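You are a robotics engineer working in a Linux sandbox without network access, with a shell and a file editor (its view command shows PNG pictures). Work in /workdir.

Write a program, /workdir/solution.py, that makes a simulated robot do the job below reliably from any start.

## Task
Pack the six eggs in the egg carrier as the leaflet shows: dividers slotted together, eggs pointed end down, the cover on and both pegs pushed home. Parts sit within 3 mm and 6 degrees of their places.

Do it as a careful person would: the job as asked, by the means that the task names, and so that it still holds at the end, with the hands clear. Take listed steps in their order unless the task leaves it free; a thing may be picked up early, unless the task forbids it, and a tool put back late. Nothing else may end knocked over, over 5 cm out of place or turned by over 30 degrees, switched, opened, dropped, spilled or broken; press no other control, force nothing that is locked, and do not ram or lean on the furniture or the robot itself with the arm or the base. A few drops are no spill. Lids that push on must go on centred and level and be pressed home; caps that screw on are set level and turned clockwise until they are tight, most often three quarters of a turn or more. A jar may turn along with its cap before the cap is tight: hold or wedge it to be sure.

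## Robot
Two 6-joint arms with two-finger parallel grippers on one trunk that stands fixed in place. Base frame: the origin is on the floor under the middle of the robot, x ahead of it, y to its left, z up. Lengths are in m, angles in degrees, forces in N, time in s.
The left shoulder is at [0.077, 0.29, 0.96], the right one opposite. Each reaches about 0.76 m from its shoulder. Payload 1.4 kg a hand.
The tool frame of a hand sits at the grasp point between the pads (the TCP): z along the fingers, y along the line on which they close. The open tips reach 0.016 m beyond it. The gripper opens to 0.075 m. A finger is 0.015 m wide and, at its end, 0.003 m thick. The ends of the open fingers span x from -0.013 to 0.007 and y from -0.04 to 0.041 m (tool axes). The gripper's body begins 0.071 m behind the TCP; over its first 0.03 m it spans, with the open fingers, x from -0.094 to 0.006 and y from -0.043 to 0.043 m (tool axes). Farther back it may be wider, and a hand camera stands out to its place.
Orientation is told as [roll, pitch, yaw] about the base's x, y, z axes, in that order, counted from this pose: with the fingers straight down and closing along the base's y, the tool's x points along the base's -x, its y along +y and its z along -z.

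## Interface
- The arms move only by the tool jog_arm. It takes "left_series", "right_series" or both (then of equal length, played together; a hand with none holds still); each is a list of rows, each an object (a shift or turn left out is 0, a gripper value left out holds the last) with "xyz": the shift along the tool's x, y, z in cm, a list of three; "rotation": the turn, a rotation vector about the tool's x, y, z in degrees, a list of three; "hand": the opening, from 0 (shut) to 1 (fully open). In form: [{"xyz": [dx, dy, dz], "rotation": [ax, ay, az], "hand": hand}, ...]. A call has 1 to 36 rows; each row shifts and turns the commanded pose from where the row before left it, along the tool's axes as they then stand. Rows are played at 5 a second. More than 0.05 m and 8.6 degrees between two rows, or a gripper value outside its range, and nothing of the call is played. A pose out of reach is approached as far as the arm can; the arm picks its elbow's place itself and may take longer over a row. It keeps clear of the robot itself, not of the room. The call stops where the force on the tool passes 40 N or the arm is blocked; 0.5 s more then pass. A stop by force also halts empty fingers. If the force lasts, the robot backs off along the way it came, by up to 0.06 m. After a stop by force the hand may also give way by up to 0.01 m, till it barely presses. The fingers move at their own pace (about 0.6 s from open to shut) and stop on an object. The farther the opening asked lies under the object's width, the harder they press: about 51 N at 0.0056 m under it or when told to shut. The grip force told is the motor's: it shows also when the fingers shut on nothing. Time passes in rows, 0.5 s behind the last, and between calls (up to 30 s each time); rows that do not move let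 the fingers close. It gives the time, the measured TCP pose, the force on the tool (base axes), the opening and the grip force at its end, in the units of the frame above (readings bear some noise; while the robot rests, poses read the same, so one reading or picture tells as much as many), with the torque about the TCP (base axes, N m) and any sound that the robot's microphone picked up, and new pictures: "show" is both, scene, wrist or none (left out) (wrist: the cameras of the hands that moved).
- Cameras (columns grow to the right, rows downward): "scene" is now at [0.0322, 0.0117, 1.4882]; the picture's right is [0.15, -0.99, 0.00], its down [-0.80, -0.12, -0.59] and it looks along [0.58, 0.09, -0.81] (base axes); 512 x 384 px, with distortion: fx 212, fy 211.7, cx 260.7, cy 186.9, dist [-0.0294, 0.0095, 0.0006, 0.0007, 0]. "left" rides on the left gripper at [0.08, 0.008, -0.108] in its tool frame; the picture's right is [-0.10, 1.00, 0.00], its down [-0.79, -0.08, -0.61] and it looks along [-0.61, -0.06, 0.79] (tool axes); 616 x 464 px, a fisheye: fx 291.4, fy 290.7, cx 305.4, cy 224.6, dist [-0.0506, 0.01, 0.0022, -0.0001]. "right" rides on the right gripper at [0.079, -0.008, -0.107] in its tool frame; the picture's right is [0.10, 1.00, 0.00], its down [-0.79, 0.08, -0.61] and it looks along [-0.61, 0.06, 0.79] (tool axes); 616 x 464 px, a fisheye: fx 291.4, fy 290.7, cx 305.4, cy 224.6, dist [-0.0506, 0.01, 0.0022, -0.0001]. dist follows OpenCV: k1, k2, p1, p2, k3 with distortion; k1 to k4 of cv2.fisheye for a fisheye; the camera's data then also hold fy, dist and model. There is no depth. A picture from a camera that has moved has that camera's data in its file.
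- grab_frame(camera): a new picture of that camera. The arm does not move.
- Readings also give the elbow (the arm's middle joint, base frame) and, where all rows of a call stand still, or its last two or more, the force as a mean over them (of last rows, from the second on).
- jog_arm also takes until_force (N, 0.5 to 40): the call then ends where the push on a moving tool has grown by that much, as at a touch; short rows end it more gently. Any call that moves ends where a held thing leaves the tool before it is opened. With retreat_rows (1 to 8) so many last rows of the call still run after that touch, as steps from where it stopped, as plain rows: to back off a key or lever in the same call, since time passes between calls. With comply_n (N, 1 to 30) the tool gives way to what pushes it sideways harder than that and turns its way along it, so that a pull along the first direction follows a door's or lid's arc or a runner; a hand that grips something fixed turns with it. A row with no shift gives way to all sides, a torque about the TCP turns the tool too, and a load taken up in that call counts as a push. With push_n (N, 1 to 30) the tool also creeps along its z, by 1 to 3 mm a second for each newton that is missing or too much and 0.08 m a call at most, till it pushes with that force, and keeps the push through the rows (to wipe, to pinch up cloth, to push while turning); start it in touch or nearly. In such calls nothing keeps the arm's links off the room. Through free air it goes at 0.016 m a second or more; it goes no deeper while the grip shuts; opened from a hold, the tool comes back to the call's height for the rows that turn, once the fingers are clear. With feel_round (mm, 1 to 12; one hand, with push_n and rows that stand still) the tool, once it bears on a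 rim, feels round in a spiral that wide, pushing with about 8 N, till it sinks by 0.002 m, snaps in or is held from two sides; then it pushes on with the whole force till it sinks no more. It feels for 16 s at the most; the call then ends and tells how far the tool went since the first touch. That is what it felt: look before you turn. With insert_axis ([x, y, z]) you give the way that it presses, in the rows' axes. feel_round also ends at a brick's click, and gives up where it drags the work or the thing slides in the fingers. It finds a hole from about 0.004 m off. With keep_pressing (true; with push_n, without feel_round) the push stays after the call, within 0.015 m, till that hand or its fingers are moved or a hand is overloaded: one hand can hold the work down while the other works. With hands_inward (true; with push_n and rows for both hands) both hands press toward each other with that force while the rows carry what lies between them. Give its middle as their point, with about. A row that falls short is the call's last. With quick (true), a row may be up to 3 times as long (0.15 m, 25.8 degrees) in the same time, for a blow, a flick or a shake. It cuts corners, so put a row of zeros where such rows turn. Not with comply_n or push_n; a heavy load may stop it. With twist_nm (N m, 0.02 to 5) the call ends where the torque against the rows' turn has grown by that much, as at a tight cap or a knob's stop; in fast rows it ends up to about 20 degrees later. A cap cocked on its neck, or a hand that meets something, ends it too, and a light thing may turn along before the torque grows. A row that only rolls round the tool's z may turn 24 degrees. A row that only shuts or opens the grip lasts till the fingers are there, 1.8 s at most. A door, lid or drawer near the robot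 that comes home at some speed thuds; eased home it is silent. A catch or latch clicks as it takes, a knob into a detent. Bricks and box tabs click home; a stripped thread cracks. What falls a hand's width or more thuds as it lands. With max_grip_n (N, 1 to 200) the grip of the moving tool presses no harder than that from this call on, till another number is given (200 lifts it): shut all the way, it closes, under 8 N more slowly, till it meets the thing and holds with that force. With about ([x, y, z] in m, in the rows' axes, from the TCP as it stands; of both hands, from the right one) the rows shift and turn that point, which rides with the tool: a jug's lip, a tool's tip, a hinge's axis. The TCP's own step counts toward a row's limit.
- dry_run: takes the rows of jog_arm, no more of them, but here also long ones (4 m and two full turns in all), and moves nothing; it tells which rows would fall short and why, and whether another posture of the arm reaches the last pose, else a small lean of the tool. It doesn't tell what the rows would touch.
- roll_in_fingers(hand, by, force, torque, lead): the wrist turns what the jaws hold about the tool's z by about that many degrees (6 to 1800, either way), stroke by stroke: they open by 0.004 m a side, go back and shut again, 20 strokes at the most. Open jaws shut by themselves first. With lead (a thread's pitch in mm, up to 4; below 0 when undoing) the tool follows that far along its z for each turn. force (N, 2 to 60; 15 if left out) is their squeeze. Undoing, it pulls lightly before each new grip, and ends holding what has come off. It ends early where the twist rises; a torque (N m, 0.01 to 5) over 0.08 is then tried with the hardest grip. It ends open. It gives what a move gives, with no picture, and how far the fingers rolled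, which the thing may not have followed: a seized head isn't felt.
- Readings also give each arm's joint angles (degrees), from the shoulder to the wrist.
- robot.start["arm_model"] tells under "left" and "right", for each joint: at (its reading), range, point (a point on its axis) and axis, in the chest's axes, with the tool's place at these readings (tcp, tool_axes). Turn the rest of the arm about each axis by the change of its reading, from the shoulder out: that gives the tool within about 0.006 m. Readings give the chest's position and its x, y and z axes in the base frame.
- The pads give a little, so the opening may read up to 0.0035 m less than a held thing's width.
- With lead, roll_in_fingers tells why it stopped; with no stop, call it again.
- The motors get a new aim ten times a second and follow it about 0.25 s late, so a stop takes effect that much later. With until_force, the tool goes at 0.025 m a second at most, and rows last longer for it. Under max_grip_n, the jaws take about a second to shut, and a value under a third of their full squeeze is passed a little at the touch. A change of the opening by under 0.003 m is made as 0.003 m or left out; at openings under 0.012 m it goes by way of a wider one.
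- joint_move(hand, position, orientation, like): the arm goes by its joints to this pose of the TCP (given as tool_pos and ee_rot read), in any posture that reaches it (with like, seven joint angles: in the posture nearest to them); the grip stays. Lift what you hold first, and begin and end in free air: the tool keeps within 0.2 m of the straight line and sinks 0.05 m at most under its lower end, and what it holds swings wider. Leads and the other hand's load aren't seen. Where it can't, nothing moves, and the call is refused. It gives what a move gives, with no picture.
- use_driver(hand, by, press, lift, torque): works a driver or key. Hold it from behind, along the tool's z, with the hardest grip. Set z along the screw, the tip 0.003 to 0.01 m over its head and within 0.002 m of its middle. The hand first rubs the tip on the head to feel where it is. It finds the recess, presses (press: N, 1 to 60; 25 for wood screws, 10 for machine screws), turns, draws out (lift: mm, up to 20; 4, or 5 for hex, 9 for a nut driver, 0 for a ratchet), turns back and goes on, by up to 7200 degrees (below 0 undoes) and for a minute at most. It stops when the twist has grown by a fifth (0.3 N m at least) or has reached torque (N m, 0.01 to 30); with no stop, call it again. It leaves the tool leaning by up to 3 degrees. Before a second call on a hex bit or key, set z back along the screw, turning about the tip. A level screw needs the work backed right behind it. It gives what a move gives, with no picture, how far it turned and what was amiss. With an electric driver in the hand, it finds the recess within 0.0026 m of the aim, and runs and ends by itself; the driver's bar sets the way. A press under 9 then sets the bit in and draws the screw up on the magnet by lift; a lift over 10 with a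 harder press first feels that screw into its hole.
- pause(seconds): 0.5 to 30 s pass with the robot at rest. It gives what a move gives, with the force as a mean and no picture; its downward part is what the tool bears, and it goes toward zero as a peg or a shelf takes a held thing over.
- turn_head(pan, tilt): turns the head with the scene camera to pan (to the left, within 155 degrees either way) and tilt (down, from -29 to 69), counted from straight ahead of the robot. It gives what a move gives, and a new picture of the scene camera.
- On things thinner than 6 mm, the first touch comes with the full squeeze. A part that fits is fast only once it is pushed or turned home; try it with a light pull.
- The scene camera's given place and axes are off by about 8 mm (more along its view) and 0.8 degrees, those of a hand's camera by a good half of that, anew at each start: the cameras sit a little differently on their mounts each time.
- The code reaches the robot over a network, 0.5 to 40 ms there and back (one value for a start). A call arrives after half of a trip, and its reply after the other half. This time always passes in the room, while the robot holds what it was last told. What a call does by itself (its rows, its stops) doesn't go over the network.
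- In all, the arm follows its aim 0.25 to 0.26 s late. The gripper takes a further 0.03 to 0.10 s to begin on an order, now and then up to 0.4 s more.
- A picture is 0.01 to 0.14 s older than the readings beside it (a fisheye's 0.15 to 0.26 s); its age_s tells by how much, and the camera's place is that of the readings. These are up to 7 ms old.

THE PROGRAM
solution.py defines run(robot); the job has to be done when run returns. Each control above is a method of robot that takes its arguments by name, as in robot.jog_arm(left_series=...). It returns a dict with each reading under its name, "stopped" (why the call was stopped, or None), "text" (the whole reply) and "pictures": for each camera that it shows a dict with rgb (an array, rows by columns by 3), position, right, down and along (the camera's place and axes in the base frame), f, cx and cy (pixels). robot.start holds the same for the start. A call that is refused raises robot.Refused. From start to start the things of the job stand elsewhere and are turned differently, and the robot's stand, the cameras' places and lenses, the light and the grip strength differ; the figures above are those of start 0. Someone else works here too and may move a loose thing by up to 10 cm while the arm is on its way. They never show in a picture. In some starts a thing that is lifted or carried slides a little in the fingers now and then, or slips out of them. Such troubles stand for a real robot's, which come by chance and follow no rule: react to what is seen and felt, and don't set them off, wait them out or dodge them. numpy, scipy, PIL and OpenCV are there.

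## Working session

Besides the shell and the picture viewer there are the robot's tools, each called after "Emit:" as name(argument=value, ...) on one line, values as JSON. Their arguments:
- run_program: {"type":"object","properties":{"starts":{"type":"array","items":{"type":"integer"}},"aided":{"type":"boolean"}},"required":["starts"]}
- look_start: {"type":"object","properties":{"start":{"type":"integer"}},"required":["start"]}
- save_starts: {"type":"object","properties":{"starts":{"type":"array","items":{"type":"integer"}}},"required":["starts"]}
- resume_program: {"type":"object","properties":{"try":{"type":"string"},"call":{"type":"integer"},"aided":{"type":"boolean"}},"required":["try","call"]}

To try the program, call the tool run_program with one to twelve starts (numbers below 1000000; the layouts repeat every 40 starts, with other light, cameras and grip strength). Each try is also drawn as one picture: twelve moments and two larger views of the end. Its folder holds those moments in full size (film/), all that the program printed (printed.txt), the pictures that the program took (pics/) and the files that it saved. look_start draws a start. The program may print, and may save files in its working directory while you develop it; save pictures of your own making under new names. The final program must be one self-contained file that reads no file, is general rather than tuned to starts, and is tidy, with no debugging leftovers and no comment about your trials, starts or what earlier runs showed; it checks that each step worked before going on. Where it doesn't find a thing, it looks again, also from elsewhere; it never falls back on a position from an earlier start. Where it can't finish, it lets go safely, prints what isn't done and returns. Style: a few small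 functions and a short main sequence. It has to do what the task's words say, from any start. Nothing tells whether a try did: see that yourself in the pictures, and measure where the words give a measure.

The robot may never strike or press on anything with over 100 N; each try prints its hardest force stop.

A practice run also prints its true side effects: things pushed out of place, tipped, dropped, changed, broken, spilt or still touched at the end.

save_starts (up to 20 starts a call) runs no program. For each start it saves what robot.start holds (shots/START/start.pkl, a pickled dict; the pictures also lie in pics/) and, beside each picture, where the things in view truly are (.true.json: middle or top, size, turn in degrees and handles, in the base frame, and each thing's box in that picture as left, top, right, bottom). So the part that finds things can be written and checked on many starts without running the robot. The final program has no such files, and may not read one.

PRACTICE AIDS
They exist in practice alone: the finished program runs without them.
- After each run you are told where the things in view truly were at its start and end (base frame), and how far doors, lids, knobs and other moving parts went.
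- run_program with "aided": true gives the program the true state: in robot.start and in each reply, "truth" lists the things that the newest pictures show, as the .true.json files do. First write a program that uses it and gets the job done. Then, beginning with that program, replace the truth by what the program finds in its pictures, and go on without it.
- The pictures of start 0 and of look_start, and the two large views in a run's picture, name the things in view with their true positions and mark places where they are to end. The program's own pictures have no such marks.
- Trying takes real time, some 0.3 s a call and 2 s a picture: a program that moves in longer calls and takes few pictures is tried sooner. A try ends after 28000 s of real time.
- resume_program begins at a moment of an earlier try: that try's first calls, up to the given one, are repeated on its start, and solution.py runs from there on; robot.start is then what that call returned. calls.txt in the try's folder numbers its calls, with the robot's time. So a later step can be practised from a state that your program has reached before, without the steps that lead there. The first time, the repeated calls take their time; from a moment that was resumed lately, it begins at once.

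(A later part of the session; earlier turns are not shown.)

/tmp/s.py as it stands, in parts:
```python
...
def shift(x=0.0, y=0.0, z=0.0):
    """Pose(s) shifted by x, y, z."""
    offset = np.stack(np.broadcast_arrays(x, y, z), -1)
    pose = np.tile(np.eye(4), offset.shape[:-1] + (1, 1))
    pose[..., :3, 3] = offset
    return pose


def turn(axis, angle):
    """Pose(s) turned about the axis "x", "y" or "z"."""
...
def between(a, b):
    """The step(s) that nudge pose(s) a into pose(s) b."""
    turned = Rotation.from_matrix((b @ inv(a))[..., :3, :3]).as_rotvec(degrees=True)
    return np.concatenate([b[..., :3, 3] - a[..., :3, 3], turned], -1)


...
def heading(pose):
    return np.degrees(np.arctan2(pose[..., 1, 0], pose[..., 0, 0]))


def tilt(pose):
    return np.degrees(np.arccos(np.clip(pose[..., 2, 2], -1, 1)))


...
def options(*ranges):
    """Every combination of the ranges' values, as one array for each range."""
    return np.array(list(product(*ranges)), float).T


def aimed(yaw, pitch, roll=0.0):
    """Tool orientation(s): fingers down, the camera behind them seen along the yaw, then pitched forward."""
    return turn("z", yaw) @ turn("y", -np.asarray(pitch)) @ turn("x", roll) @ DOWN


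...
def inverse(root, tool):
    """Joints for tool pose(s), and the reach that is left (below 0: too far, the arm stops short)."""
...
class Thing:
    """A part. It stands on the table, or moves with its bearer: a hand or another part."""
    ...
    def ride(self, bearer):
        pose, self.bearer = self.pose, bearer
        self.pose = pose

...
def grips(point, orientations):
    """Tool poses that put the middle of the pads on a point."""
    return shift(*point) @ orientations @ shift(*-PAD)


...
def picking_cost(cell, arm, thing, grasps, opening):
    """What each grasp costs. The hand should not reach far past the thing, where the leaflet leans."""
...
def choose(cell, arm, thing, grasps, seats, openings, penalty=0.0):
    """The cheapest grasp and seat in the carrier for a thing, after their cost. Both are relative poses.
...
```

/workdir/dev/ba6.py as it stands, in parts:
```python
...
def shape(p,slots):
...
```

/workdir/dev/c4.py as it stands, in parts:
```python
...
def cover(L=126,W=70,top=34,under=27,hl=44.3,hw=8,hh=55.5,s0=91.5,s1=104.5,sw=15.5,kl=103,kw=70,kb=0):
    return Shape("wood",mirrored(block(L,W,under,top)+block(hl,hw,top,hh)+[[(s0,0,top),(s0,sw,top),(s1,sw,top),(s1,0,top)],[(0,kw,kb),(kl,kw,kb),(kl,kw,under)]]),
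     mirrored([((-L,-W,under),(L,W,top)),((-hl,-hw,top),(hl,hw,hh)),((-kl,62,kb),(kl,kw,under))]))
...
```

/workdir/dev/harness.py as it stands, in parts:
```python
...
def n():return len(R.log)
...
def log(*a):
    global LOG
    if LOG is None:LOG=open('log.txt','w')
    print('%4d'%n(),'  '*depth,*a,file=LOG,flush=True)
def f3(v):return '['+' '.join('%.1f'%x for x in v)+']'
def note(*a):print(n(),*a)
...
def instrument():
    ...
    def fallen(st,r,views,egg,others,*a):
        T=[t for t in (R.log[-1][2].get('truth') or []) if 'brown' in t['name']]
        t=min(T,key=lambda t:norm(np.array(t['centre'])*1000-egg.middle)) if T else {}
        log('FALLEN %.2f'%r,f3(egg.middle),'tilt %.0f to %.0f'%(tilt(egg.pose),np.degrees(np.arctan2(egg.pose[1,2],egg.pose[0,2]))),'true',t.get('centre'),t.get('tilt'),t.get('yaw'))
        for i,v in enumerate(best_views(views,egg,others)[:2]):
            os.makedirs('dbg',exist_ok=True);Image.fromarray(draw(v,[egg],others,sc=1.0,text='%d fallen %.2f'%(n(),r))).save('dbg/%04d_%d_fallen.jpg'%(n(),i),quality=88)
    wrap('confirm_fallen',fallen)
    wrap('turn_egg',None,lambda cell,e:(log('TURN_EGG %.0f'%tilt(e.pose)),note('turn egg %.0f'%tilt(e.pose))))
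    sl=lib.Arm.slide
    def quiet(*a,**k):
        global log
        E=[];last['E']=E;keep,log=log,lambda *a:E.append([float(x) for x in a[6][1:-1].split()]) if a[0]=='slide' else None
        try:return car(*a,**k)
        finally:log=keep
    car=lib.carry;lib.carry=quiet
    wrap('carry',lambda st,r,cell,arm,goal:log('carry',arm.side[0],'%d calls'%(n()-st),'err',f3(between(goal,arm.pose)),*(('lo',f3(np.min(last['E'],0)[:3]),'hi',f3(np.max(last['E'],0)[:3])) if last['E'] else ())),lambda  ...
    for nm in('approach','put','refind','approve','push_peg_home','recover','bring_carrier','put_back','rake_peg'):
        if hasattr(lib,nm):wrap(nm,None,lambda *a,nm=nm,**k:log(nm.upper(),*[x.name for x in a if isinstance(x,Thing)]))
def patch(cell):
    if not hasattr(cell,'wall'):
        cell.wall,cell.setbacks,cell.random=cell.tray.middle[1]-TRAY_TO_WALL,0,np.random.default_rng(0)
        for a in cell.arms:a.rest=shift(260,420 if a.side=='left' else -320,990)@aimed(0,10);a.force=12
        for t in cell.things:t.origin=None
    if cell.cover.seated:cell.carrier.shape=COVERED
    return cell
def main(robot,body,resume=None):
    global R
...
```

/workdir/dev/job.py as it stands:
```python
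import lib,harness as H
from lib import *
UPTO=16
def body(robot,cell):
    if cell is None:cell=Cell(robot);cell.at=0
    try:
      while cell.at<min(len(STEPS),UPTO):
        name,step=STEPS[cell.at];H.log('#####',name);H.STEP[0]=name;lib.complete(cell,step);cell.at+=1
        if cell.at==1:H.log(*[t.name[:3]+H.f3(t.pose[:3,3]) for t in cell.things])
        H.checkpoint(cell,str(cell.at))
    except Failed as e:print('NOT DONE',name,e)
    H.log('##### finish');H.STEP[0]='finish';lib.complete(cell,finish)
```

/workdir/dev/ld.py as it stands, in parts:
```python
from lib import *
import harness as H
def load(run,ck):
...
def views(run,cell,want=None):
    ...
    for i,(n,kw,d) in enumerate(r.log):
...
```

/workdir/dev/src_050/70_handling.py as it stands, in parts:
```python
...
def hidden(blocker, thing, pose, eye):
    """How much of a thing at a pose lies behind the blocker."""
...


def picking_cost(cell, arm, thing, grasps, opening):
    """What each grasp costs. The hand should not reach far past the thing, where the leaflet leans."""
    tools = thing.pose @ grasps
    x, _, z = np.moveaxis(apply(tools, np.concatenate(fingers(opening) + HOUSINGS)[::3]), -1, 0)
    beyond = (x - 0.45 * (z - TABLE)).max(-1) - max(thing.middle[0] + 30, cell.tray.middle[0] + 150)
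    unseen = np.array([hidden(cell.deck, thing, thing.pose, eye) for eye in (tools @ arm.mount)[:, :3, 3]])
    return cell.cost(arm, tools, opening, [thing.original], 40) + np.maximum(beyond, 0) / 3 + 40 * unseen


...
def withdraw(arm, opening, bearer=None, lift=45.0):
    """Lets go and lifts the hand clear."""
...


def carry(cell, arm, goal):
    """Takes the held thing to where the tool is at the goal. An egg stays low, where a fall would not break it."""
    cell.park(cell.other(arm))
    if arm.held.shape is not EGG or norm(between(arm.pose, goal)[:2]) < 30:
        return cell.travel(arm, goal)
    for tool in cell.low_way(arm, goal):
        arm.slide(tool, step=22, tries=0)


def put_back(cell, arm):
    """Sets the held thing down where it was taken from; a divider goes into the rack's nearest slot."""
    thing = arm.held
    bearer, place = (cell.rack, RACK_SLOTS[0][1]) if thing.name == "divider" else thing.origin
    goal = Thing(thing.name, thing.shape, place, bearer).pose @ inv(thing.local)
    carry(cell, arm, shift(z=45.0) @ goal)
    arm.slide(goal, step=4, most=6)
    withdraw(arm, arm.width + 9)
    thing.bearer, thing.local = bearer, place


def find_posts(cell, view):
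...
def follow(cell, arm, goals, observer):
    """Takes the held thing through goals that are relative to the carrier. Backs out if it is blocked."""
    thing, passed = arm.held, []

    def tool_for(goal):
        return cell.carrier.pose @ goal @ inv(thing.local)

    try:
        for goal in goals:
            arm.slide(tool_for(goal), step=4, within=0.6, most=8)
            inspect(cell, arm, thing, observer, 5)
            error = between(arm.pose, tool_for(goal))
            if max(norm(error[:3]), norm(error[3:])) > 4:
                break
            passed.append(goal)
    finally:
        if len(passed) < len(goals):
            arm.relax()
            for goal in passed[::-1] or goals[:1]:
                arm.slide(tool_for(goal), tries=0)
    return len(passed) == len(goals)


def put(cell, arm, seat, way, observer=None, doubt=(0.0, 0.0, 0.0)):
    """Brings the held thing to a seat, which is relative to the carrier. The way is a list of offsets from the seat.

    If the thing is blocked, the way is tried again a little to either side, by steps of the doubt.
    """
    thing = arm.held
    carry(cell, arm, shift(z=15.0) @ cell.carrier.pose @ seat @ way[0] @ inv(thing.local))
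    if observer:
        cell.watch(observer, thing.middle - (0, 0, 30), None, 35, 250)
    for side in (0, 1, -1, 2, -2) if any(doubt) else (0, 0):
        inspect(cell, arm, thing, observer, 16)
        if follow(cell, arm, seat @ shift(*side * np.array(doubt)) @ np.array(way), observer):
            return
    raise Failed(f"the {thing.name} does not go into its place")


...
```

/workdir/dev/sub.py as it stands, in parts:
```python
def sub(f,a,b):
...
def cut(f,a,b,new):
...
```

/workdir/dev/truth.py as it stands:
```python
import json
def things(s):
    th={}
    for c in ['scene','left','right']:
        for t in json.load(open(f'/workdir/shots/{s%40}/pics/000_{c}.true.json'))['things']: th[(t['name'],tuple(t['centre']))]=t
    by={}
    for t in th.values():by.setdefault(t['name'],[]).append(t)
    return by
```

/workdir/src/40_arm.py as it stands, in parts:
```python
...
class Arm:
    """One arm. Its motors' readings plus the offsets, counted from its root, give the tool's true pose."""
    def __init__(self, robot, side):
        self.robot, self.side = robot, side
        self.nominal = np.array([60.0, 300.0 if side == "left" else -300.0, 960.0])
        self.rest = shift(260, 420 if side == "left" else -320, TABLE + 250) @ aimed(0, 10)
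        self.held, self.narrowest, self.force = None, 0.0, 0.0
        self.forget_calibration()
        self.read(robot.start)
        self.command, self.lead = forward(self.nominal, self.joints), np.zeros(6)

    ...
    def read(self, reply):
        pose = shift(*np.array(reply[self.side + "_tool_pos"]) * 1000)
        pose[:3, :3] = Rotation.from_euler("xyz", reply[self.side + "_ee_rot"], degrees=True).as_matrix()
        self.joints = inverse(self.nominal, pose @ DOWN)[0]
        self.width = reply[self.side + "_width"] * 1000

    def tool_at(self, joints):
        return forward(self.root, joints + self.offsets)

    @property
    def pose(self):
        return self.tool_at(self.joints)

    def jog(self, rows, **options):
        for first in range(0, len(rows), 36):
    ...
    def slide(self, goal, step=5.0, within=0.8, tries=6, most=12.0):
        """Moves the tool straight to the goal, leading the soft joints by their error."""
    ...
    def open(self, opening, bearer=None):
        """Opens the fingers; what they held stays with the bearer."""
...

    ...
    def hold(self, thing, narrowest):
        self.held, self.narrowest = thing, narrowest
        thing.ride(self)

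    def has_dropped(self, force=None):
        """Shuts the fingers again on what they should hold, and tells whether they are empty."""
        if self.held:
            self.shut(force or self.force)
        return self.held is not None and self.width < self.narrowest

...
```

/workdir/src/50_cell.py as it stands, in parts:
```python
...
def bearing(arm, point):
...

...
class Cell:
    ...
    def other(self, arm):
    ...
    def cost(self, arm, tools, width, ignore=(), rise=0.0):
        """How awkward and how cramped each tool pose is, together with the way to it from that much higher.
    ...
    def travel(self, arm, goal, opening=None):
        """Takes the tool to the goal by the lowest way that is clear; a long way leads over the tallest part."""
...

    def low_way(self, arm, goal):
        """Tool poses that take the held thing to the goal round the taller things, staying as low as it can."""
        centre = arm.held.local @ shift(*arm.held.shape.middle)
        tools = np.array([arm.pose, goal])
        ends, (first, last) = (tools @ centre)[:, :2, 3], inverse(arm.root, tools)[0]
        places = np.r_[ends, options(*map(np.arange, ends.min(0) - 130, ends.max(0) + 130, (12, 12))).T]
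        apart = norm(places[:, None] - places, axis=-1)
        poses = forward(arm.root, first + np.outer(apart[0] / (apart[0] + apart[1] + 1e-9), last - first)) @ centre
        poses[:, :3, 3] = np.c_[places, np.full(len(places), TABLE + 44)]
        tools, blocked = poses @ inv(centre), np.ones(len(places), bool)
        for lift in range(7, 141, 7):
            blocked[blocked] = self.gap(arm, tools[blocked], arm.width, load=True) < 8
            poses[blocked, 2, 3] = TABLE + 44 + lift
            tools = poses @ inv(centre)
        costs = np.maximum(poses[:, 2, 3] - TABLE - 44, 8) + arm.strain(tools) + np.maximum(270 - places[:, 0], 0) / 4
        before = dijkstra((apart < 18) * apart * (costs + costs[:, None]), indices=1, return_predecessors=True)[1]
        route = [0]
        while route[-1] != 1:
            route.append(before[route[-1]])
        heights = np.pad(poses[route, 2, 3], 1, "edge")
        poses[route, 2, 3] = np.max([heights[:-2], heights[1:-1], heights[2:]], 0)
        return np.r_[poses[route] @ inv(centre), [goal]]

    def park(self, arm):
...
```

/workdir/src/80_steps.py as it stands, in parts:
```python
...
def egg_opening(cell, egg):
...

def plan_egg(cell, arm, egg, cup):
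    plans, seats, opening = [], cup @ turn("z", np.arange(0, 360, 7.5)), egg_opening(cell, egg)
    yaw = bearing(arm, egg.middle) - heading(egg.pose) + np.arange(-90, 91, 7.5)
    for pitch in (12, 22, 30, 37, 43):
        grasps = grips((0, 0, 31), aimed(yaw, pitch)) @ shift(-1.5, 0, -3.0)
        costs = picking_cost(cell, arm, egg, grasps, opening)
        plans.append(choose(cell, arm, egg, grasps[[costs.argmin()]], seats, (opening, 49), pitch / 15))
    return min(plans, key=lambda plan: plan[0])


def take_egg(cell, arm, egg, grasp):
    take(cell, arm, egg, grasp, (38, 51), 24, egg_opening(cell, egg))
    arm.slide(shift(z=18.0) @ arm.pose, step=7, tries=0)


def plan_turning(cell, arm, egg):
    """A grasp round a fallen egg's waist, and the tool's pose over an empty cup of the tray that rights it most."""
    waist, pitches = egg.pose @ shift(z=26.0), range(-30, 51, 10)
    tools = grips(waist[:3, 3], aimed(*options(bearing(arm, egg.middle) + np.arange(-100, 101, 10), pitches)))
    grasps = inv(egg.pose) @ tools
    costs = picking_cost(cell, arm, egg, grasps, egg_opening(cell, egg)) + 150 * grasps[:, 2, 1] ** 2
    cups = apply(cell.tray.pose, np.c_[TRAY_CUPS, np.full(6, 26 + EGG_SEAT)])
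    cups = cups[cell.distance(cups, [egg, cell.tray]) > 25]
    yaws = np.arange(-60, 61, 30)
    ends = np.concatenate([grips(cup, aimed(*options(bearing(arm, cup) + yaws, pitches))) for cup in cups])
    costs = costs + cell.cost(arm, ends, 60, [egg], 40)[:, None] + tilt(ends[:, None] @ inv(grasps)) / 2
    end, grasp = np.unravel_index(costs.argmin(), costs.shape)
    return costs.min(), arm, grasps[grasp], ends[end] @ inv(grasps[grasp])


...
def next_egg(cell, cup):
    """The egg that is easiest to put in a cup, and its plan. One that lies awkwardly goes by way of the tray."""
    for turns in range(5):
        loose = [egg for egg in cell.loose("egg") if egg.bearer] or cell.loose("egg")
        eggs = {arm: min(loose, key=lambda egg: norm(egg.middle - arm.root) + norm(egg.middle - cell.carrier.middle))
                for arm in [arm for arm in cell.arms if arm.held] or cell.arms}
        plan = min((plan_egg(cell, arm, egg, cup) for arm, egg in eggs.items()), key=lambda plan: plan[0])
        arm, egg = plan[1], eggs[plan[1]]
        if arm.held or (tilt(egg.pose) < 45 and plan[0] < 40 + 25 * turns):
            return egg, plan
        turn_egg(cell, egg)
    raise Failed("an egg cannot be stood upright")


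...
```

```bash
cd /workdir; cat > /tmp/b.py <<'E'
import sys;sys.path.insert(0,'/workdir/dev')
from ld import *
import lib
from multiprocessing import Pool
def plan(cell, arm, egg, cup, dz, pitches):
    plans, seats, opening = [], cup @ turn("z", np.arange(0, 360, 7.5)), 51
    yaw = bearing(arm, egg.middle) - heading(egg.pose) + np.arange(-105, 106, 7.5)
    for pitch in pitches:
        grasps = grips((0, 0, 31), aimed(yaw, pitch)) @ shift(-1.5, 0, dz)
        costs = picking_cost(cell, arm, egg, grasps, opening)
        plans.append(choose(cell, arm, egg, grasps[[costs.argmin()]], seats, (opening, 49), abs(pitch) / 15)+(pitch,))
    return min(plans, key=lambda plan: plan[0])
P=(-12,0,12,22,30,37,43)
OPT=[(-3,P),(-7,P),(-10,P),(-13,P)]
def one(seed):
    rng=np.random.default_rng(seed)
    cell=load(['051_start78','050_start9','050_start19'][seed%3],'11')
    egg=cell.all('egg')[seed//3%6];cup=egg.local;lean=[6,11,17,25,35][seed%5];a=rng.uniform(0,360)
    egg.seated=False;egg.local=cup@shift(z=EGG_PIVOT)@turn('z',a)@turn('y',lean*1.)@turn('z',-a)@shift(z=-EGG_PIVOT)
    R=[min((plan(cell,arm,egg,cup,*o) for arm in cell.arms),key=lambda p:p[0]) for o in OPT]
    return lean,' | '.join('%4d %s p%3d'%(r[0],r[1].side[0],r[4]) for r in R)
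if __name__=='__main__':
    with Pool(os.cpu_count()) as p:R=p.map(one,range(30))
    for r in sorted(R):print(*r)
E
time python3 /tmp/b.py
```

```text
6   18 r p 12 |   14 r p  0 |   10 r p 22 |    9 r p  0
6   27 l p 22 |   18 l p 22 |   10 l p 22 |    9 l p 12
6   28 l p 12 |   13 l p  0 |   13 l p  0 |   10 l p  0
6   29 l p 12 |   26 l p  0 |   21 l p 12 |   16 r p  0
6   33 r p 12 |   32 l p 22 |   15 l p 22 |   19 l p 30
6 1209 l p 22 |   32 l p 12 |   18 l p 12 |   12 r p 12
11   93 l p 12 |   28 l p  0 |   25 l p  0 |   27 l p  0
11 1208 r p 22 |   17 r p 12 |   14 l p 12 |   12 r p 12
11 1210 l p 22 | 1207 l p  0 |  218 r p 12 |   27 l p 12
11 1210 r p 22 |   21 l p  0 |   18 r p 22 |   12 l p  0
11 1210 r p 22 | 1208 r p  0 | 1207 r p 12 |   77 r p 12
11 1225 l p 22 |   58 l p 22 |   21 l p 22 |   25 l p 30
17 1208 r p 22 |  162 r p 43 |   23 r p-12 |   15 l p 30
17 1209 l p 22 |   31 l p 37 |   20 r p-12 |   12 l p 22
17 1210 l p 22 | 1208 l p  0 | 1206 l p 12 |   70 r p 37
17 1213 l p 22 |   20 l p  0 |   19 l p-12 |   15 l p  0
17 1216 l p 22 | 1213 l p  0 | 1208 l p 22 |  105 r p 12
17 1221 l p 12 |   31 l p  0 |   26 l p-12 |   23 l p  0
25 1209 l p 22 | 1207 l p 12 |  326 l p-12 |   24 l p 37
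25 1209 r p 22 | 1207 l p 12 |   94 r p  0 |   20 l p 22
25 1210 l p 12 | 1206 l p  0 | 1206 l p 12 | 1205 l p 12
25 1210 l p 22 | 1206 r p  0 |   23 r p-12 |   22 r p 30
25 1218 l p 22 | 1215 l p  0 | 1217 l p 12 | 1217 l p  0
25 1221 l p 22 | 1213 l p  0 | 1210 l p 22 | 1215 l p 30
35 1111 l p 30 | 1206 l p 12 | 1205 l p 12 | 1204 l p  0
35 1208 l p 12 | 1206 l p 12 | 1205 l p 12 |   93 l p 43
35 1209 r p 22 | 1207 r p 12 | 1206 r p 12 | 1205 l p  0
35 1215 r p 22 | 1210 r p  0 | 1209 r p  0 | 1208 r p  0
35 1219 l p 12 | 1215 l p  0 | 1211 l p 22 |   78 l p 37
35 1219 l p 22 | 1209 l p  0 | 1209 l p 22 |  123 l p 43
real	3m46.505s
user	6m27.875s
sys	0m44.510s
```

```bash
cd /workdir; python3 - <<'E'
s=open('/tmp/b.py').read()
a=s.index('    yaw = bearing');b=s.index('    return min(plans')
s=s[:a]+'''    yaw = bearing(arm, egg.middle) + np.arange(-105, 106, 7.5)
    for pitch in pitches:
        grasps = inv(egg.pose) @ grips(egg.middle, aimed(yaw, pitch)) @ shift(-1.5, 0, dz)
        costs = picking_cost(cell, arm, egg, grasps, opening) + 150 * grasps[:, 2, 1] ** 2
        plans.append(choose(cell, arm, egg, grasps[[costs.argmin()]], seats, (opening, 49), abs(pitch) / 15)+(pitch,np.degrees(np.arcsin(grasps[costs.argmin(),2,1]))))
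'''+s[b:]
s=s.replace("P=(-12,0,12,22,30,37,43)","P=(0,12,22,30,37,43)").replace("OPT=[(-3,P),(-7,P),(-10,P),(-13,P)]","OPT=[(-10,P),(-13,P),(-15,P)]").replace("'%4d %s p%3d'%(r[0],r[1].side[0],r[4])","'%4d %s p%3d r%3d'%(r[0],r[1].side[0],r[4],r[5])")
open('/tmp/b.py','w').write(s)
E
time python3 /tmp/b.py
```

```text
6   12 r p 12 r  0 |   10 r p 12 r  0 |    8 r p  0 r  0
6   14 l p 12 r  2 |   14 l p 12 r  2 |   16 r p  0 r  2
6   14 r p 12 r -6 |   11 r p 12 r -6 |    9 l p  0 r  6
6   15 l p  0 r  1 |   14 l p 12 r  1 |   11 l p  0 r  1
6   16 l p 12 r  1 |    9 l p 12 r  0 |    8 l p  0 r  1
6   16 l p 12 r -6 |   18 l p 12 r  6 |   20 r p 12 r -6
11   14 l p 12 r -4 |   14 l p 12 r -4 |   11 l p  0 r -4
11   16 l p 12 r -2 |   28 l p  0 r -2 |   23 l p  0 r -2
11   20 l p 12 r  9 |   15 l p 12 r -9 |   13 l p 12 r -9
11   22 r p 12 r-10 |   16 r p 12 r 10 |   12 l p  0 r-10
11   23 r p 12 r  7 |   12 r p 12 r  6 |   11 l p  0 r -8
11   30 l p 12 r  3 |   23 l p 12 r  3 |   25 l p  0 r  3
17   19 r p 12 r  1 |   17 l p 12 r -2 |   14 l p 12 r -2
17   21 r p 12 r -1 |   18 l p 12 r  1 |   12 l p 12 r  1
17   28 l p 12 r  5 |   19 l p 12 r  5 |   17 l p 12 r  5
17   61 l p  0 r  6 |   29 l p  0 r  6 |   28 l p  0 r  8
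17 1209 l p 30 r  0 |   30 l p 30 r-14 |   22 r p  0 r 15
17 1216 l p 12 r-16 |   52 l p 12 r 16 |   30 r p 12 r 16
25   28 r p 12 r -1 |  253 r p  0 r -1 |   15 l p  0 r  3
25   59 l p 12 r -1 |   44 l p 12 r  1 |   16 l p 12 r  1
25 1207 r p 37 r -1 |  442 r p 30 r-16 |   19 l p  0 r 17
25 1209 l p 12 r 20 | 1211 l p 12 r 20 |   66 l p  0 r  7
25 1217 l p 12 r-11 | 1207 l p  0 r  0 |   17 l p  0 r-11
25 1223 r p  0 r -3 | 1217 l p 12 r 24 | 1217 l p 22 r 25
35 1208 l p 43 r  0 | 1208 l p 37 r  0 | 1207 l p 37 r  0
35 1209 r p 43 r -1 |   56 l p 12 r  9 |  124 r p 30 r 14
35 1210 r p 43 r -1 | 1209 r p 43 r -1 | 1208 r p 43 r -1
35 1213 r p  0 r-33 | 1211 r p 12 r-34 | 1209 r p  0 r-33
35 1215 l p 43 r -3 | 1214 l p 12 r 11 |   71 l p 12 r 11
35 1221 l p  0 r-17 | 1219 l p 12 r-13 |   85 r p 30 r  5
real	2m39.675s
user	4m31.852s
sys	0m26.043s
```

```bash
cd /workdir; cp -r src dev/src_051; python3 - <<'E'
import sys;sys.path.insert(0,'/workdir/dev')
from sub import *
import inspect as I,sub as S
print(I.getsource(S))
E
cat dev/lg.sh; dev/lg.sh 051_start78 0 3000 | grep -n -E "#####|CHECKPOINT|FAILED|RECOVER|TURN_EGG|LEANING|FALLEN" | head -80
```

```text
def sub(f,a,b):
    f='/workdir/'+f;s=open(f).read();assert s.count(a)==1,(f,a,s.count(a));open(f,'w').write(s.replace(a,b))
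def cut(f,a,b,new):
    f='/workdir/'+f;s=open(f).read();i=s.index(a);j=s.index(b,i+1) if b else len(s);open(f,'w').write(s[:i]+new+s[j:])

#!/bin/bash
# lg.sh run from [to]: the log between two call numbers
awk -v a=$2 -v b=${3:-99999} '$1+0>=a && $1+0<=b && $1 ~ /^[0-9]+$/' /workdir/runs/$1/log.txt | grep -v CHEAPEST | sed 's/  */ /g; s/-0\.0/0/g; s/0\.0/0/g' | cut -c1-140
1: 0 ##### finding the parts
18: 40 CHECKPOINT 1
19: 40 ##### bringing the carrier near
42: 104 CHECKPOINT 2
43: 104 ##### divider 1 of 3
79: 220 CHECKPOINT 3
80: 220 ##### divider 2 of 3
120: 334 CHECKPOINT 4
121: 334 ##### divider 3 of 3
163: 440 CHECKPOINT 5
164: 440 ##### egg 1 of 6
173: 461 FAILED in approach : the egg is not where it was
174: 461 RECOVER
180: 475 FALLEN 0.94 [297.6 -22.5 771.3] tilt 2 to 59 true [0.297, 025, 0.774] 0 -90
183: 481 FALLEN 0.92 [296.4 -22.4 775.8] tilt 2 to -112 true [0.297, 025, 0.774] 0 -90
211: 583 CHECKPOINT 6
212: 583 ##### egg 2 of 6
225: 629 RECOVER
231: 645 FALLEN 0.86 [451.3 126.9 759.9] tilt 81 to 164 true [0.45, 0.128, 0.761] 85 -106.0
234: 651 FALLEN 0.91 [449.9 128.1 761.4] tilt 84 to 165 true [0.45, 0.128, 0.761] 85 -106.0
271: 768 CHECKPOINT 7
272: 768 ##### egg 3 of 6
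301: 868 CHECKPOINT 8
302: 868 ##### egg 4 of 6
331: 960 CHECKPOINT 9
332: 960 ##### egg 5 of 6
343: 985 RECOVER
349:1001 FALLEN 0.89 [375.0 -175.1 772.3] tilt 15 to 19 true [0.374, -0.175, 0.774] 15 -99.0
352:1007 FALLEN 0.77 [373.5 -175.8 773.2] tilt 12 to 17 true [0.374, -0.175, 0.774] 15 -99.0
392:1146 FAILED in put : the egg does not go into its place
393:1146 RECOVER
424:1244 FAILED in put : the egg does not go into its place
425:1244 RECOVER
429:1278 RECOVER
435:1294 FALLEN 0.92 [391.5 -124.5 778.1] tilt 88 to -39 true [0.389, -0.124, 0.781] 85 15.0
438:1300 FALLEN 0.93 [389.5 -122.9 779.1] tilt 86 to -40 true [0.389, -0.124, 0.781] 85 15.0
439:1300 TURN_EGG 86
455:1370 FALLEN 0.85 [371.9 -98.2 774.1] tilt 3 to -25 true [0.373, -0.1, 0.774] 5 -19.0
484:1465 CHECKPOINT 10
485:1465 ##### egg 6 of 6
486:1465 TURN_EGG 84
506:1559 FALLEN 0.81 [298.8 -19.7 774.9] tilt 21 to 47 true [0.299, 023, 0.774] 24 139.0
551:1693 FAILED in put : the egg does not go into its place
552:1693 RECOVER
555:1701 RECOVER
558:1709 RECOVER
593:1850 CHECKPOINT 11
594:1850 ##### standing the eggs upright
600:1859 LEANING [np.float64(10.9)]
601:1859 TURN_EGG 11
602:1859 FAILED in turn_egg : the egg or its place is out of reach
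603:1859 RECOVER
604:1859 TURN_EGG 11
605:1859 FAILED in turn_egg : the egg or its place is out of reach
606:1859 RECOVER
607:1859 TURN_EGG 11
608:1859 FAILED in turn_egg : the egg or its place is out of reach
609:1859 RECOVER
610:1859 TURN_EGG 11
611:1859 FAILED in turn_egg : the egg or its place is out of reach
612:1859 RECOVER
613:1859 TURN_EGG 11
614:1859 FAILED in turn_egg : the egg or its place is out of reach
615:1859 RECOVER
616:1859 TURN_EGG 11
617:1859 FAILED in turn_egg : the egg or its place is out of reach
618:1859 RECOVER
619:1859 TURN_EGG 11
620:1859 FAILED in turn_egg : the egg or its place is out of reach
621:1859 RECOVER
622:1859 TURN_EGG 11
623:1859 FAILED in turn_egg : the egg or its place is out of reach
624:1859 ##### finish
```

```bash
cd /workdir; python3 - <<'E'
import sys;sys.path.insert(0,'/workdir/dev')
from sub import *
# 1. slides
sub('src/40_arm.py','''        self.held, self.narrowest, self.force = None, 0.0, 0.0
''','''        self.held, self.narrowest, self.force, self.held_widths = None, 0.0, 0.0, []
''')
sub('src/40_arm.py','''        self.held, self.narrowest = thing, narrowest
        thing.ride(self)
''','''        self.held, self.narrowest, self.held_widths = thing, narrowest, [self.width]
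        thing.ride(self)

    def feel_egg(self):
        """An egg that has slid down in the fingers is held where it is thinner; that tells how far it has gone."""
        if self.width < self.held_widths[-1] - 0.75:
            self.held_widths.append(self.width)
            before, now = 9 * np.sqrt(self.held_widths[0] - np.array(self.held_widths[-2:]))
            self.held.pose = shift(z=before - now) @ self.held.pose
''')
cut('src/50_cell.py','    def low_way(self, arm, goal):','        places = np.r_[ends','''    def low_way(self, arm, goal):
        """Poses that take the held thing to the goal round the taller things, staying as low as it can."""
        centre = arm.held.local @ shift(*arm.held.shape.middle)
        tools = np.array([arm.pose, goal @ inv(arm.held.local)])
        ends, (first, last) = (tools @ centre)[:, :2, 3], inverse(arm.root, tools)[0]
''')
sub('src/50_cell.py','return np.r_[poses[route] @ inv(centre), [goal]]','return np.r_[poses[route] @ shift(*-arm.held.shape.middle), [goal]]')
cut('src/70_handling.py','def carry(cell, arm, goal):','    withdraw(arm, arm.width + 9)','''def carry(cell, arm, goal):
    """Takes the held thing to a pose. An egg stays low, where a fall would not break it."""
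    thing = arm.held
    cell.park(cell.other(arm))
    if thing.shape is not EGG:
        return cell.travel(arm, goal @ inv(thing.local))
    arm.feel_egg()
    for pose in cell.low_way(arm, goal) if norm(between(thing.pose, goal)[:2]) > 30 else [goal]:
        arm.slide(pose @ inv(thing.local), step=22, tries=0)
        arm.feel_egg()


def put_back(cell, arm):
    """Sets the held thing down where it was taken from; a divider goes into the rack's nearest slot."""
    thing = arm.held
    bearer, place = (cell.rack, RACK_SLOTS[0][1]) if thing.name == "divider" else thing.origin
    goal = Thing(thing.name, thing.shape, place, bearer).pose
    carry(cell, arm, shift(z=45.0) @ goal)
    arm.slide(goal @ inv(thing.local), step=4, most=6)
''')
sub('src/70_handling.py','seat @ way[0] @ inv(thing.local))\n    if observer','seat @ way[0])\n    if observer')
E
grep -n "carry(" src/*.py; dev/lg.sh 051_start78 960 1300 | cut -c1-150 | head -110
```

```text
src/70_handling.py:147:def carry(cell, arm, goal):
src/70_handling.py:164:    carry(cell, arm, shift(z=45.0) @ goal)
src/70_handling.py:228:    carry(cell, arm, shift(z=15.0) @ cell.carrier.pose @ seat @ way[0])
 960 see r carrier 0.97 moved [0.1 0.1 0.6 -0.2 0.2 -0.1]
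 960 see r egg 0.86 moved [-0.6 -1.4 -1.7 0 -0.1 0]
 960 => egg [-0.1 30.5 6.0] ypr [-37.9 -0.3 0.2] F [0 0.2 -1.4]
 960 CHECKPOINT 9
 960 ##### egg 5 of 6
 960 APPROACH egg
 961 travel r [360.5 -167.6 834.0] q [ 27. 16. 119. 34. -18. -54.]
 963 see r egg 0.84 moved [-0.7 -1.9 -0.5 -0.1 0.1 0.9]
 970 slide r 7 calls way [4.6 -7.7 -32.5] err [0.9 1.3 -0.1 0 -0.1 0.3] lead [0 -2.8 -2.8]
 972 see r egg 0.86 moved [-0.4 0.3 -0.1 0 0 0]
 977 slide r 5 calls way [2.7 -1.9 -20.1] err [0 -0.2 0.5 0 0.1 0] lead [-1.2 -2.8 -3.2]
 979 see r egg 0.77 moved [0 -0.4 -0.4 0 0 0]
 981 shut r 41.7
 984 slide r 3 calls way [0 0 18.0] err [-1.7 -1.6 -1.4 0 0.4 -0.2] lead [1.1 -0.7 3.2]
 984 PUT
 985 RECOVER
 986 shut r 0
 995 slide r 7 calls way [0 0 45.0] err [-0.8 -1.1 -2.0 0.1 0.2 -0.2] lead [1.7 0.7 2.2]
 995 REFIND egg
 996 travel r [311.9 -153.6 968.4] q [ 31. 1. 107. 62. -13. -42.]
 999 travel r [344.9 -201.9 975.3] q [20. 8. 96. 69. 5. 36.]
1001 FALLEN 0.89 [375.0 -175.1 772.3] tilt 15 to 19 true [0.374, -0.175, 0.774] 15 -99.0
1002 travel r [389.3 -170.6 850.4] q [ 22. 20. 110. 37. -11. -33.]
1005 travel r [375.7 -160.1 850.4] q [ 23. 19. 113. 35. 9. 33.]
1007 FALLEN 0.77 [373.5 -175.8 773.2] tilt 12 to 17 true [0.374, -0.175, 0.774] 15 -99.0
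1007 APPROACH egg
1008 travel r [368.0 -178.5 835.6] q [ 21. 23. 110. 39. 1. 2.]
1010 see r egg 0.87 moved [0.6 0 -1.0 0.7 -0.3 -1.0]
1016 slide r 6 calls way [2.8 -0.7 -29.6] err [-0.9 -1.1 0 0 0.3 -0.4] lead [-0.6 -0.8 -2.1]
1018 see r egg 0.88 moved [-0.6 0.4 0.1 0 0 0]
1023 slide r 5 calls way [2.0 2.0 -21.8] err [-0.1 0.2 -0.2 0.1 -0.1 -0.1] lead [-0.5 0.4 -1.9]
1025 see r egg 0.91 moved [-0.6 0.9 -0.1 0 0 0]
1031 slide r 6 calls way [-0.6 1.2 0.2] err [-0.4 0.1 -0.3 -0.1 0 -0.1] lead [0.8 0.8 -0.7]
1033 see r egg 0.88 moved [0.3 -0.4 -0.1 0 0 0]
1035 shut r 42.0
1038 slide r 3 calls way [0 0 18.0] err [-0.2 0 -0.6 0 0.1 0] lead [1.9 0.7 3.3]
1038 PUT
1062 carry r 24 calls err [-2.1 -2.4 -8.1 -0.9 0.6 0] lo [-2.1 -2.4 -8.1] hi [1.8 1.2 4.0]
1064 see r carrier 0.81 moved [0.4 -0.6 -0.6 0.1 0 0]
1064 => egg [-64.3 -27.9 46.1] ypr [-67.5 0.9 -0.6] grip [10.2 0.2 39.6] F [0.3 0.8 -1.9]
1071 slide r 7 calls way [2.6 1.7 -7.2] err [-0.2 0 -0.5 0 0.1 0.1] lead [1.4 1.3 -0.2]
1073 see r carrier 0.89 moved [1.2 -0.9 -0.4 0 0 -0.2]
1073 => egg [-61.1 -29.7 38.9] ypr [-67.2 0.1 0] grip [10.2 0.1 39.6] F [0.7 0.8 0.1]
1085 slide r 12 calls way [1.1 -0.8 -20.9] err [-0.1 -0.1 2.4 0 0.1 0] lead [3.6 0 -8.0]
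1087 see r carrier 0.83 moved [0.7 -0.7 -0.5 0 0 -0.1]
1087 => egg [-61.4 -30.3 20.9] ypr [-67.4 0.1 0.1] grip [10.2 0.1 39.6] F [-1.7 -2.1 4.2]
1097 slide r 10 calls way [0.5 -0.6 -14.9] err [-0.1 0.4 14.1 0.1 0 0.1] lead [5.0 -2.3 -8.0]
1099 see r carrier 0.82 moved [0.8 0.1 -0.6 -0.1 -0.1 -0.1]
1099 => egg [-61.6 -30.1 20.5] ypr [-67.3 0.1 0.2] grip [10.2 0.2 39.6] F [-2.8 -0.2 9.1]
1101 slide r 1 calls way [1.7 0.2 -3.6] err [-2.9 1.0 2.8 0.2 0.4 0.4] lead [1.9 -0.7 -1.8]
1105 slide r 4 calls way [3.0 -1.1 18.2] err [0.5 -1.1 -1.4 -0.3 0.1 -0.2] lead [3.4 2.8 7.8]
1107 see r carrier 0.84 moved [-0.8 0.5 1.3 0.1 0 0.2]
1107 => egg [-63.2 -31.6 36.6] ypr [-67.9 0.2 -0.3] grip [10.2 0.1 39.6] F [0.3 -0.7 -1.1]
1112 slide r 5 calls way [-0.6 1.0 2.4] err [0.2 -0.5 -0.2 0 -0.1 0] lead [2.7 2.8 6.8]
1114 see r carrier 0.86 moved [-0.1 0.5 0 0 0 0.1]
1114 => egg [-63.1 -31.2 38.9] ypr [-67.6 -0.1 0] grip [10.2 0.1 39.6] F [0 -0.3 -1.5]
1126 slide r 12 calls way [-0.3 1.2 -20.9] err [0.1 0.1 2.1 -0.1 0.1 0.1] lead [4.6 0.3 -8.0]
1128 see r carrier 0.83 moved [0.7 -0.6 -0.9 0 0 -0.1]
1128 => egg [-61.3 -30.4 20.9] ypr [-67.4 0.1 0] grip [10.3 0.1 39.6] F [-0.4 -0.5 4.9]
1138 slide r 10 calls way [0.5 -0.7 -15.0] err [0 0.6 14.4 -0.1 0.1 0] lead [6.2 -2.8 -8.0]
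1140 see r carrier 0.82 moved [0.8 0 -0.5 -0.1 -0.1 -0.1]
1140 => egg [-61.5 -30.2 20.7] ypr [-67.5 0.1 0] grip [10.3 0.1 39.6] F [-4.2 -3.1 8.7]
1142 slide r 1 calls way [3.5 0.5 -3.4] err [-2.2 -0.2 2.3 -0.2 0.4 0.2] lead [1.4 0.2 -1.5]
1146 slide r 4 calls way [2.2 0.2 18.7] err [-1.2 -0.5 -2.1 -0.2 0.1 -0.1] lead [4.3 1.7 7.8]
1146 FAILED in put : the egg does not go into its place
1146 RECOVER
1147 shut r 39.9
1154 slide r 6 calls way [-5.2 -5.1 38.6] err [-0.3 -0.8 -0.3 0 -0.1 0.1] lead [1.6 3.1 6.7]
1154 PUT
1155 carry r 1 calls err [-3.3 -2.3 -1.5 -0.5 0.2 -0.1]
1157 see r carrier 0.83 moved [-1.0 0.4 0.9 0 0.2 0.2]
1157 => egg [-64.8 -28.1 51.2] ypr [-67.8 0.2 -0.5] grip [10.3 0.1 39.6] F [-1.6 -0.6 0.1]
1165 slide r 8 calls way [2.9 2.5 -12.3] err [0.1 -0.2 -0.5 -0.1 0.1 0] lead [5.1 1.6 6.0]
1167 see r carrier 0.87 moved [0.8 -0.1 0.4 0.1 -0.1 -0.1]
1167 => egg [-61.9 -30.6 38.5] ypr [-67.4 0.2 -0.1] grip [10.3 0.1 39.6] F [-0.8 -0.7 -1.4]
1179 slide r 12 calls way [0.2 -0.1 -20.6] err [-0.8 0.2 1.7 0.1 0.2 0.1] lead [8.0 1.1 -8.0]
1181 see r carrier 0.82 moved [0.3 0 -0.9 -0.2 -0.2 0]
1181 => egg [-61.8 -29.9 20.4] ypr [-67.4 0.2 0.4] grip [10.3 0.1 39.6] F [-2.9 -2.3 4.7]
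1191 slide r 10 calls way [0.8 0.1 -14.4] err [-0.8 0.2 13.7 0 0.1 0] lead [8.0 0.1 -8.0]
1193 see r carrier 0.81 moved [0.2 0.2 -0.4 0.1 0 0]
1193 => egg [-62.0 -30 20.2] ypr [-67.4 0.1 0] grip [10.3 0.1 39.6] F [-2.3 -2.0 8.9]
1195 slide r 1 calls way [4.5 1.0 -1.3] err [-3.1 -1.8 -0.2 -0.3 0.6 0.1] lead [2.0 1.1 0.1]
1200 slide r 5 calls way [3.1 1.7 21.2] err [0.1 -0.2 -0.7 -0.1 0.2 0.1] lead [3.7 2.0 7.5]
1202 see r carrier 0.85 moved [-0.4 0.1 1.6 0.1 0.1 0.2]
1202 => egg [-62.3 -31.0 36.8] ypr [-67.6 0.1 -0.1] grip [10.3 0.1 39.6] F [0.1 -0.9 -1.2]
1209 slide r 7 calls way [0 0.2 2.2] err [0.5 -0.8 0.9 0 0.1 0.1] lead [3.1 1.9 5.7]
1211 see r carrier 0.85 moved [0 0.2 -0.4 0 0 -0.1]
1211 => egg [-62.9 -31.5 40.2] ypr [-67.3 0.1 0.1] grip [10.3 0.1 39.6] F [0.7 0.4 -0.8]
1223 slide r 12 calls way [-0.7 1.0 -22.2] err [-0.6 -0.5 1.8 0 0.2 0.1] lead [7.1 2.1 -8.0]
1225 see r carrier 0.84 moved [0.4 -0.3 -0.5 0 -0.1 0]
1225 => egg [-62.1 -29.9 20.2] ypr [-67.4 0.2 0.1] grip [10.3 0.1 39.6] F [-1.7 0 4.8]
1235 slide r 10 calls way [0.9 0.2 -14.2] err [-0.8 0.1 13.4 0 0.3 0.1] lead [8.0 1.7 -8.0]
1237 see r carrier 0.83 moved [0.1 0.4 -0.5 0 0 0.1]
1237 => egg [-62.2 -29.8 20] ypr [-67.5 0.2 0.1] grip [10.3 0.1 39.6] F [-3.3 -3.3 9.9]
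1239 slide r 1 calls way [4.7 1.6 -0.8] err [-3.2 -2.4 0.3 -0.3 0.7 0.1] lead [2.1 1.6 -0.2]
1244 slide r 5 calls way [3.3 2.4 20.7] err [0.7 0.6 1.0 0.1 -0.2 -0.1] lead [4.6 1.6 7.7]
1244 FAILED in put : the egg does not go into its place
1244 RECOVER
1245 shut r 39.6
1252 slide r 6 calls way [-5.2 -5.2 38.6] err [-0.2 0.8 -1.1 0.1 0.1 0] lead [1.1 3.7 7.7]
1252 PUT_BACK
1278 RECOVER
1279 shut r 0
1288 slide r 7 calls way [0 0 45.0] err [-0.3 0 -1.1 0 -0.1 0.1] lead [0.2 0.3 2.4]
1288 REFIND egg
1289 travel r [313.3 -152.2 967.6] q [ 30. 1. 107. 61. -12. -41.]
1292 travel r [346.5 -200.4 974.6] q [20. 8. 96. 69. 6. 37.]
1294 FALLEN 0.92 [391.5 -124.5 778.1] tilt 88 to -39 true [0.389, -0.124, 0.781] 85 15.0
1295 travel r [405.2 -118.6 856.2] q [ 28. 26. 99. 41. -11. -33.]
1298 travel r [390.6 -109.6 856.2] q [ 29. 25. 102. 40. 9. 33.]
```

```bash
cd /workdir; python3 - <<'E'
import sys;sys.path.insert(0,'/workdir/dev')
from sub import *
cut('src/40_arm.py','''
    def feel_egg(self):''','''
    def has_dropped''','')
sub('src/40_arm.py','''        self.width = reply[self.side + "_width"] * 1000
''','''        self.width = reply[self.side + "_width"] * 1000
        if self.held and self.held.shape is EGG and self.width < self.held_widths[-1] - 0.75:
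            self.note_slide()

    def note_slide(self):
        """An egg that has slid down in the fingers is held where it is thinner, which tells how far it has gone."""
        self.held_widths.append(self.width)
        before, now = 9 * np.sqrt(self.held_widths[0] - np.array(self.held_widths[-2:]))
        self.held.pose = shift(z=before - now) @ self.held.pose
''')
cut('src/70_handling.py','    if thing.shape is not EGG:\n        return cell.travel','\n\ndef put_back','''    if thing.shape is not EGG or norm(between(thing.pose, goal)[:2]) < 30:
        return cell.travel(arm, goal @ inv(thing.local))
    for pose in cell.low_way(arm, goal):
        arm.slide(pose @ inv(thing.local), step=22, tries=0)
''')
# 2. tolerant release
sub('src/70_handling.py','''            error = between(arm.pose, tool_for(goal))
''','''            error = between(arm.pose, tool_for(goal)) * (1, 1, 0.3 if thing.shape is EGG else 1, 1, 1, 1)
''')
# 3. hidden by the carrier
sub('src/70_handling.py','''    unseen = np.array([hidden(cell.deck, thing, thing.pose, eye) for eye in (tools @ arm.mount)[:, :3, 3]])
    return cell.cost(arm, tools, opening, [thing.original], 40) + np.maximum(beyond, 0) / 3 + 40 * unseen
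''','''    blockers, eyes = [cell.deck] + [cell.carrier] * (thing.shape is EGG), (tools @ arm.mount)[:, :3, 3]
    unseen = np.max([[hidden(blocker, thing, thing.pose, eye) for eye in eyes] for blocker in blockers], 0)
    return cell.cost(arm, tools, opening, [thing.original], 40) + np.maximum(beyond, 0) / 3 + 40 * unseen
''')
# 4. righting
cut('src/80_steps.py','def plan_egg(','def take_egg','''def egg_grasps(cell, arm, egg, pitch):
    """An egg that leans in the carrier is taken by its top, with the fingers level and above the dividers."""
    if egg.bearer is cell.carrier:
        yaw, high = options(bearing(arm, egg.middle) + np.arange(-105, 106, 7.5), (14, 17))
        grasps = inv(egg.pose) @ grips(egg.middle, aimed(yaw, pitch)) @ shift(-1.5, 0, -high)
        return grasps, 2 * (high - 14) + 150 * grasps[:, 2, 1] ** 2
    yaw = bearing(arm, egg.middle) - heading(egg.pose) + np.arange(-90, 91, 7.5)
    return grips((0, 0, 31), aimed(yaw, pitch)) @ shift(-1.5, 0, -3.0), 0


def plan_egg(cell, arm, egg, cup):
    plans, seats, opening = [], cup @ turn("z", np.arange(0, 360, 7.5)), egg_opening(cell, egg)
    for pitch in (0, 12, 22, 30, 37, 43)[egg.bearer is not cell.carrier:]:
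        grasps, penalty = egg_grasps(cell, arm, egg, pitch)
        costs = picking_cost(cell, arm, egg, grasps, opening) + penalty
        plans.append(choose(cell, arm, egg, grasps[[costs.argmin()]], seats, (opening, 49), pitch / 15))
    return min(plans, key=lambda plan: plan[0])


''')
sub('src/80_steps.py','''        if arm.held or (tilt(egg.pose) < 45 and plan[0] < 40 + 25 * turns):
''','''        if arm.held or (tilt(egg.pose) < 45 and plan[0] < (1000 if egg.bearer else 40 + 25 * turns)):
''')
sub('src/80_steps.py','''    waist, pitches = egg.pose @ shift(z=26.0), range(-30, 51, 10)
    tools = grips(waist[:3, 3], aimed(*options(bearing(arm, egg.middle) + np.arange(-100, 101, 10), pitches)))
    grasps = inv(egg.pose) @ tools
''','''    waist, pitches, back = egg.pose @ shift(z=26.0), range(-30, 51, 10), shift(z=-6.0 if egg.bearer else 0.0)
    tools = grips(waist[:3, 3], aimed(*options(bearing(arm, egg.middle) + np.arange(-100, 101, 10), pitches)))
    grasps = inv(egg.pose) @ tools @ back
''')
sub('src/80_steps.py','''pitches))) for cup in cups])
''','''pitches))) for cup in cups]) @ back
''')
sub('dev/harness.py','''    if cell.cover.seated:cell.carrier.shape=COVERED
''','''    if cell.cover.seated:cell.carrier.shape=COVERED
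    for a in cell.arms:a.__dict__.setdefault('held_widths',[])
''')
sub('dev/harness.py',"""log('carry',arm.side[0],'%d calls'%(n()-st),'err',f3(between(goal,arm.pose))""","""log('carry',arm.side[0],'%d calls'%(n()-st),'err',f3(between(goal,arm.held.pose))""")
sub('dev/harness.py',"""    sl=lib.Arm.slide
""","""    ns=lib.Arm.note_slide
    def ns2(arm):
        p=arm.held.pose;ns(arm)
        if arm.width>30:note('slide noted',f3(arm.held_widths),f3(between(p,arm.held.pose)[:3]))
    lib.Arm.note_slide=ns2
    sl=lib.Arm.slide
""")
E
awk 'length>120{print FILENAME": "FNR}' src/*.py; sed -n 28,50p src/40_arm.py; cp dev/job_full.py dev/job.py; sed -i 's/UPTO=16/UPTO=12/' dev/job.py; dev/mk.sh 051_start78 11; ls runs | tail -3; python3 -c "
import sys;sys.path.insert(0,'/workdir/dev');import harness"
```

```text
    def forget_calibration(self):
        g = np.sign(self.nominal[1])
        self.root, self.offsets, self.mount, self.white = self.nominal, np.zeros(6), shift(80, 7.9 * g, -107.4), None
        self.mount[:3, :3] = Rotation.from_matrix(
            [[-0.0976 * g, -0.7871, -0.6091], [0.9952, -0.0772 * g, -0.0598 * g], [0, -0.612, 0.7908]]).as_matrix()

    def read(self, reply):
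        pose = shift(*np.array(reply[self.side + "_tool_pos"]) * 1000)
        pose[:3, :3] = Rotation.from_euler("xyz", reply[self.side + "_ee_rot"], degrees=True).as_matrix()
        self.joints = inverse(self.nominal, pose @ DOWN)[0]
        self.width = reply[self.side + "_width"] * 1000
        if self.held and self.held.shape is EGG and self.width < self.held_widths[-1] - 0.75:
            self.note_slide()

    def note_slide(self):
        """An egg that has slid down in the fingers is held where it is thinner, which tells how far it has gone."""
        self.held_widths.append(self.width)
        before, now = 9 * np.sqrt(self.held_widths[0] - np.array(self.held_widths[-2:]))
        self.held.pose = shift(z=before - now) @ self.held.pose

    def tool_at(self, joints):
        return forward(self.root, joints + self.offsets)

resume call 1850
051_start77
051_start78
051_start79
```

Emit:
resume_program(try="051_start78", call=1850, aided=true)

```text
start 78: the program ran to its end; ended at 1995 s after 95 calls; force stops 0; side effects: none; picture: runs/052_start78/film.png
truly, at the start (base frame, m): egg carrier middle [0.51, 0.234, 0.791], turned -138.0 degrees; long divider middle [0.46, 0.49, 0.76], turned -90.0 degrees; short divider middle [0.51, 0.49, 0.76], turned -90.0 degrees; short divider middle [0.56, 0.49, 0.76], turned -90.0 degrees; brown egg middle [0.297, -0.025, 0.774], turned -90.0 degrees; brown egg middle [0.489, 0.05, 0.768], turned -159.0 degrees; brown egg middle [0.297, -0.1, 0.774], turned -90.0 degrees; brown egg middle [0.372, -0.1, 0.774], turned -90.0 degrees; brown egg middle [0.297, -0.175, 0.774], turned -90.0 degrees; brown egg middle [0.372, -0.175, 0.774], turned -90.0 degrees; carrier cover middle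 [0.326, 0.528, 0.768], turned -79.0 degrees; locking peg middle [0.599, 0.007, 0.75], turned -72.0 degrees; locking peg middle [0.478, -0.171, 0.75], turned 16.0 degrees
truly, at the end (base frame, m): egg carrier middle [0.338, 0.14, 0.791], turned -89.0 degrees; long divider middle [0.338, 0.14, 0.772], turned 91.0 degrees; short divider middle [0.338, 0.17, 0.772], turned -179.0 degrees; short divider middle [0.338, 0.109, 0.772], turned 1.0 degrees; brown egg middle [0.368, 0.202, 0.774], turned -44.0 degrees; brown egg middle [0.308, 0.077, 0.774], turned 12.0 degrees; brown egg middle [0.306, 0.201, 0.774], turned -143.0 degrees; brown egg middle [0.307, 0.139, 0.774], turned -33.0 degrees; brown egg middle [0.369, 0.14, 0.774], turned -135.0 degrees; brown egg middle [0.37, 0.078, 0.774], turned 20.0 degrees; carrier cover middle [0.326, 0.528, 0.768], turned -79.0 degrees; locking peg middle [0.599, 0.007, 0.75], turned -72.0 degrees; locking peg middle [0.478, -0.171, 0.75], turned 16.0 degrees
9 leaning [10.8]
cpu 11
```

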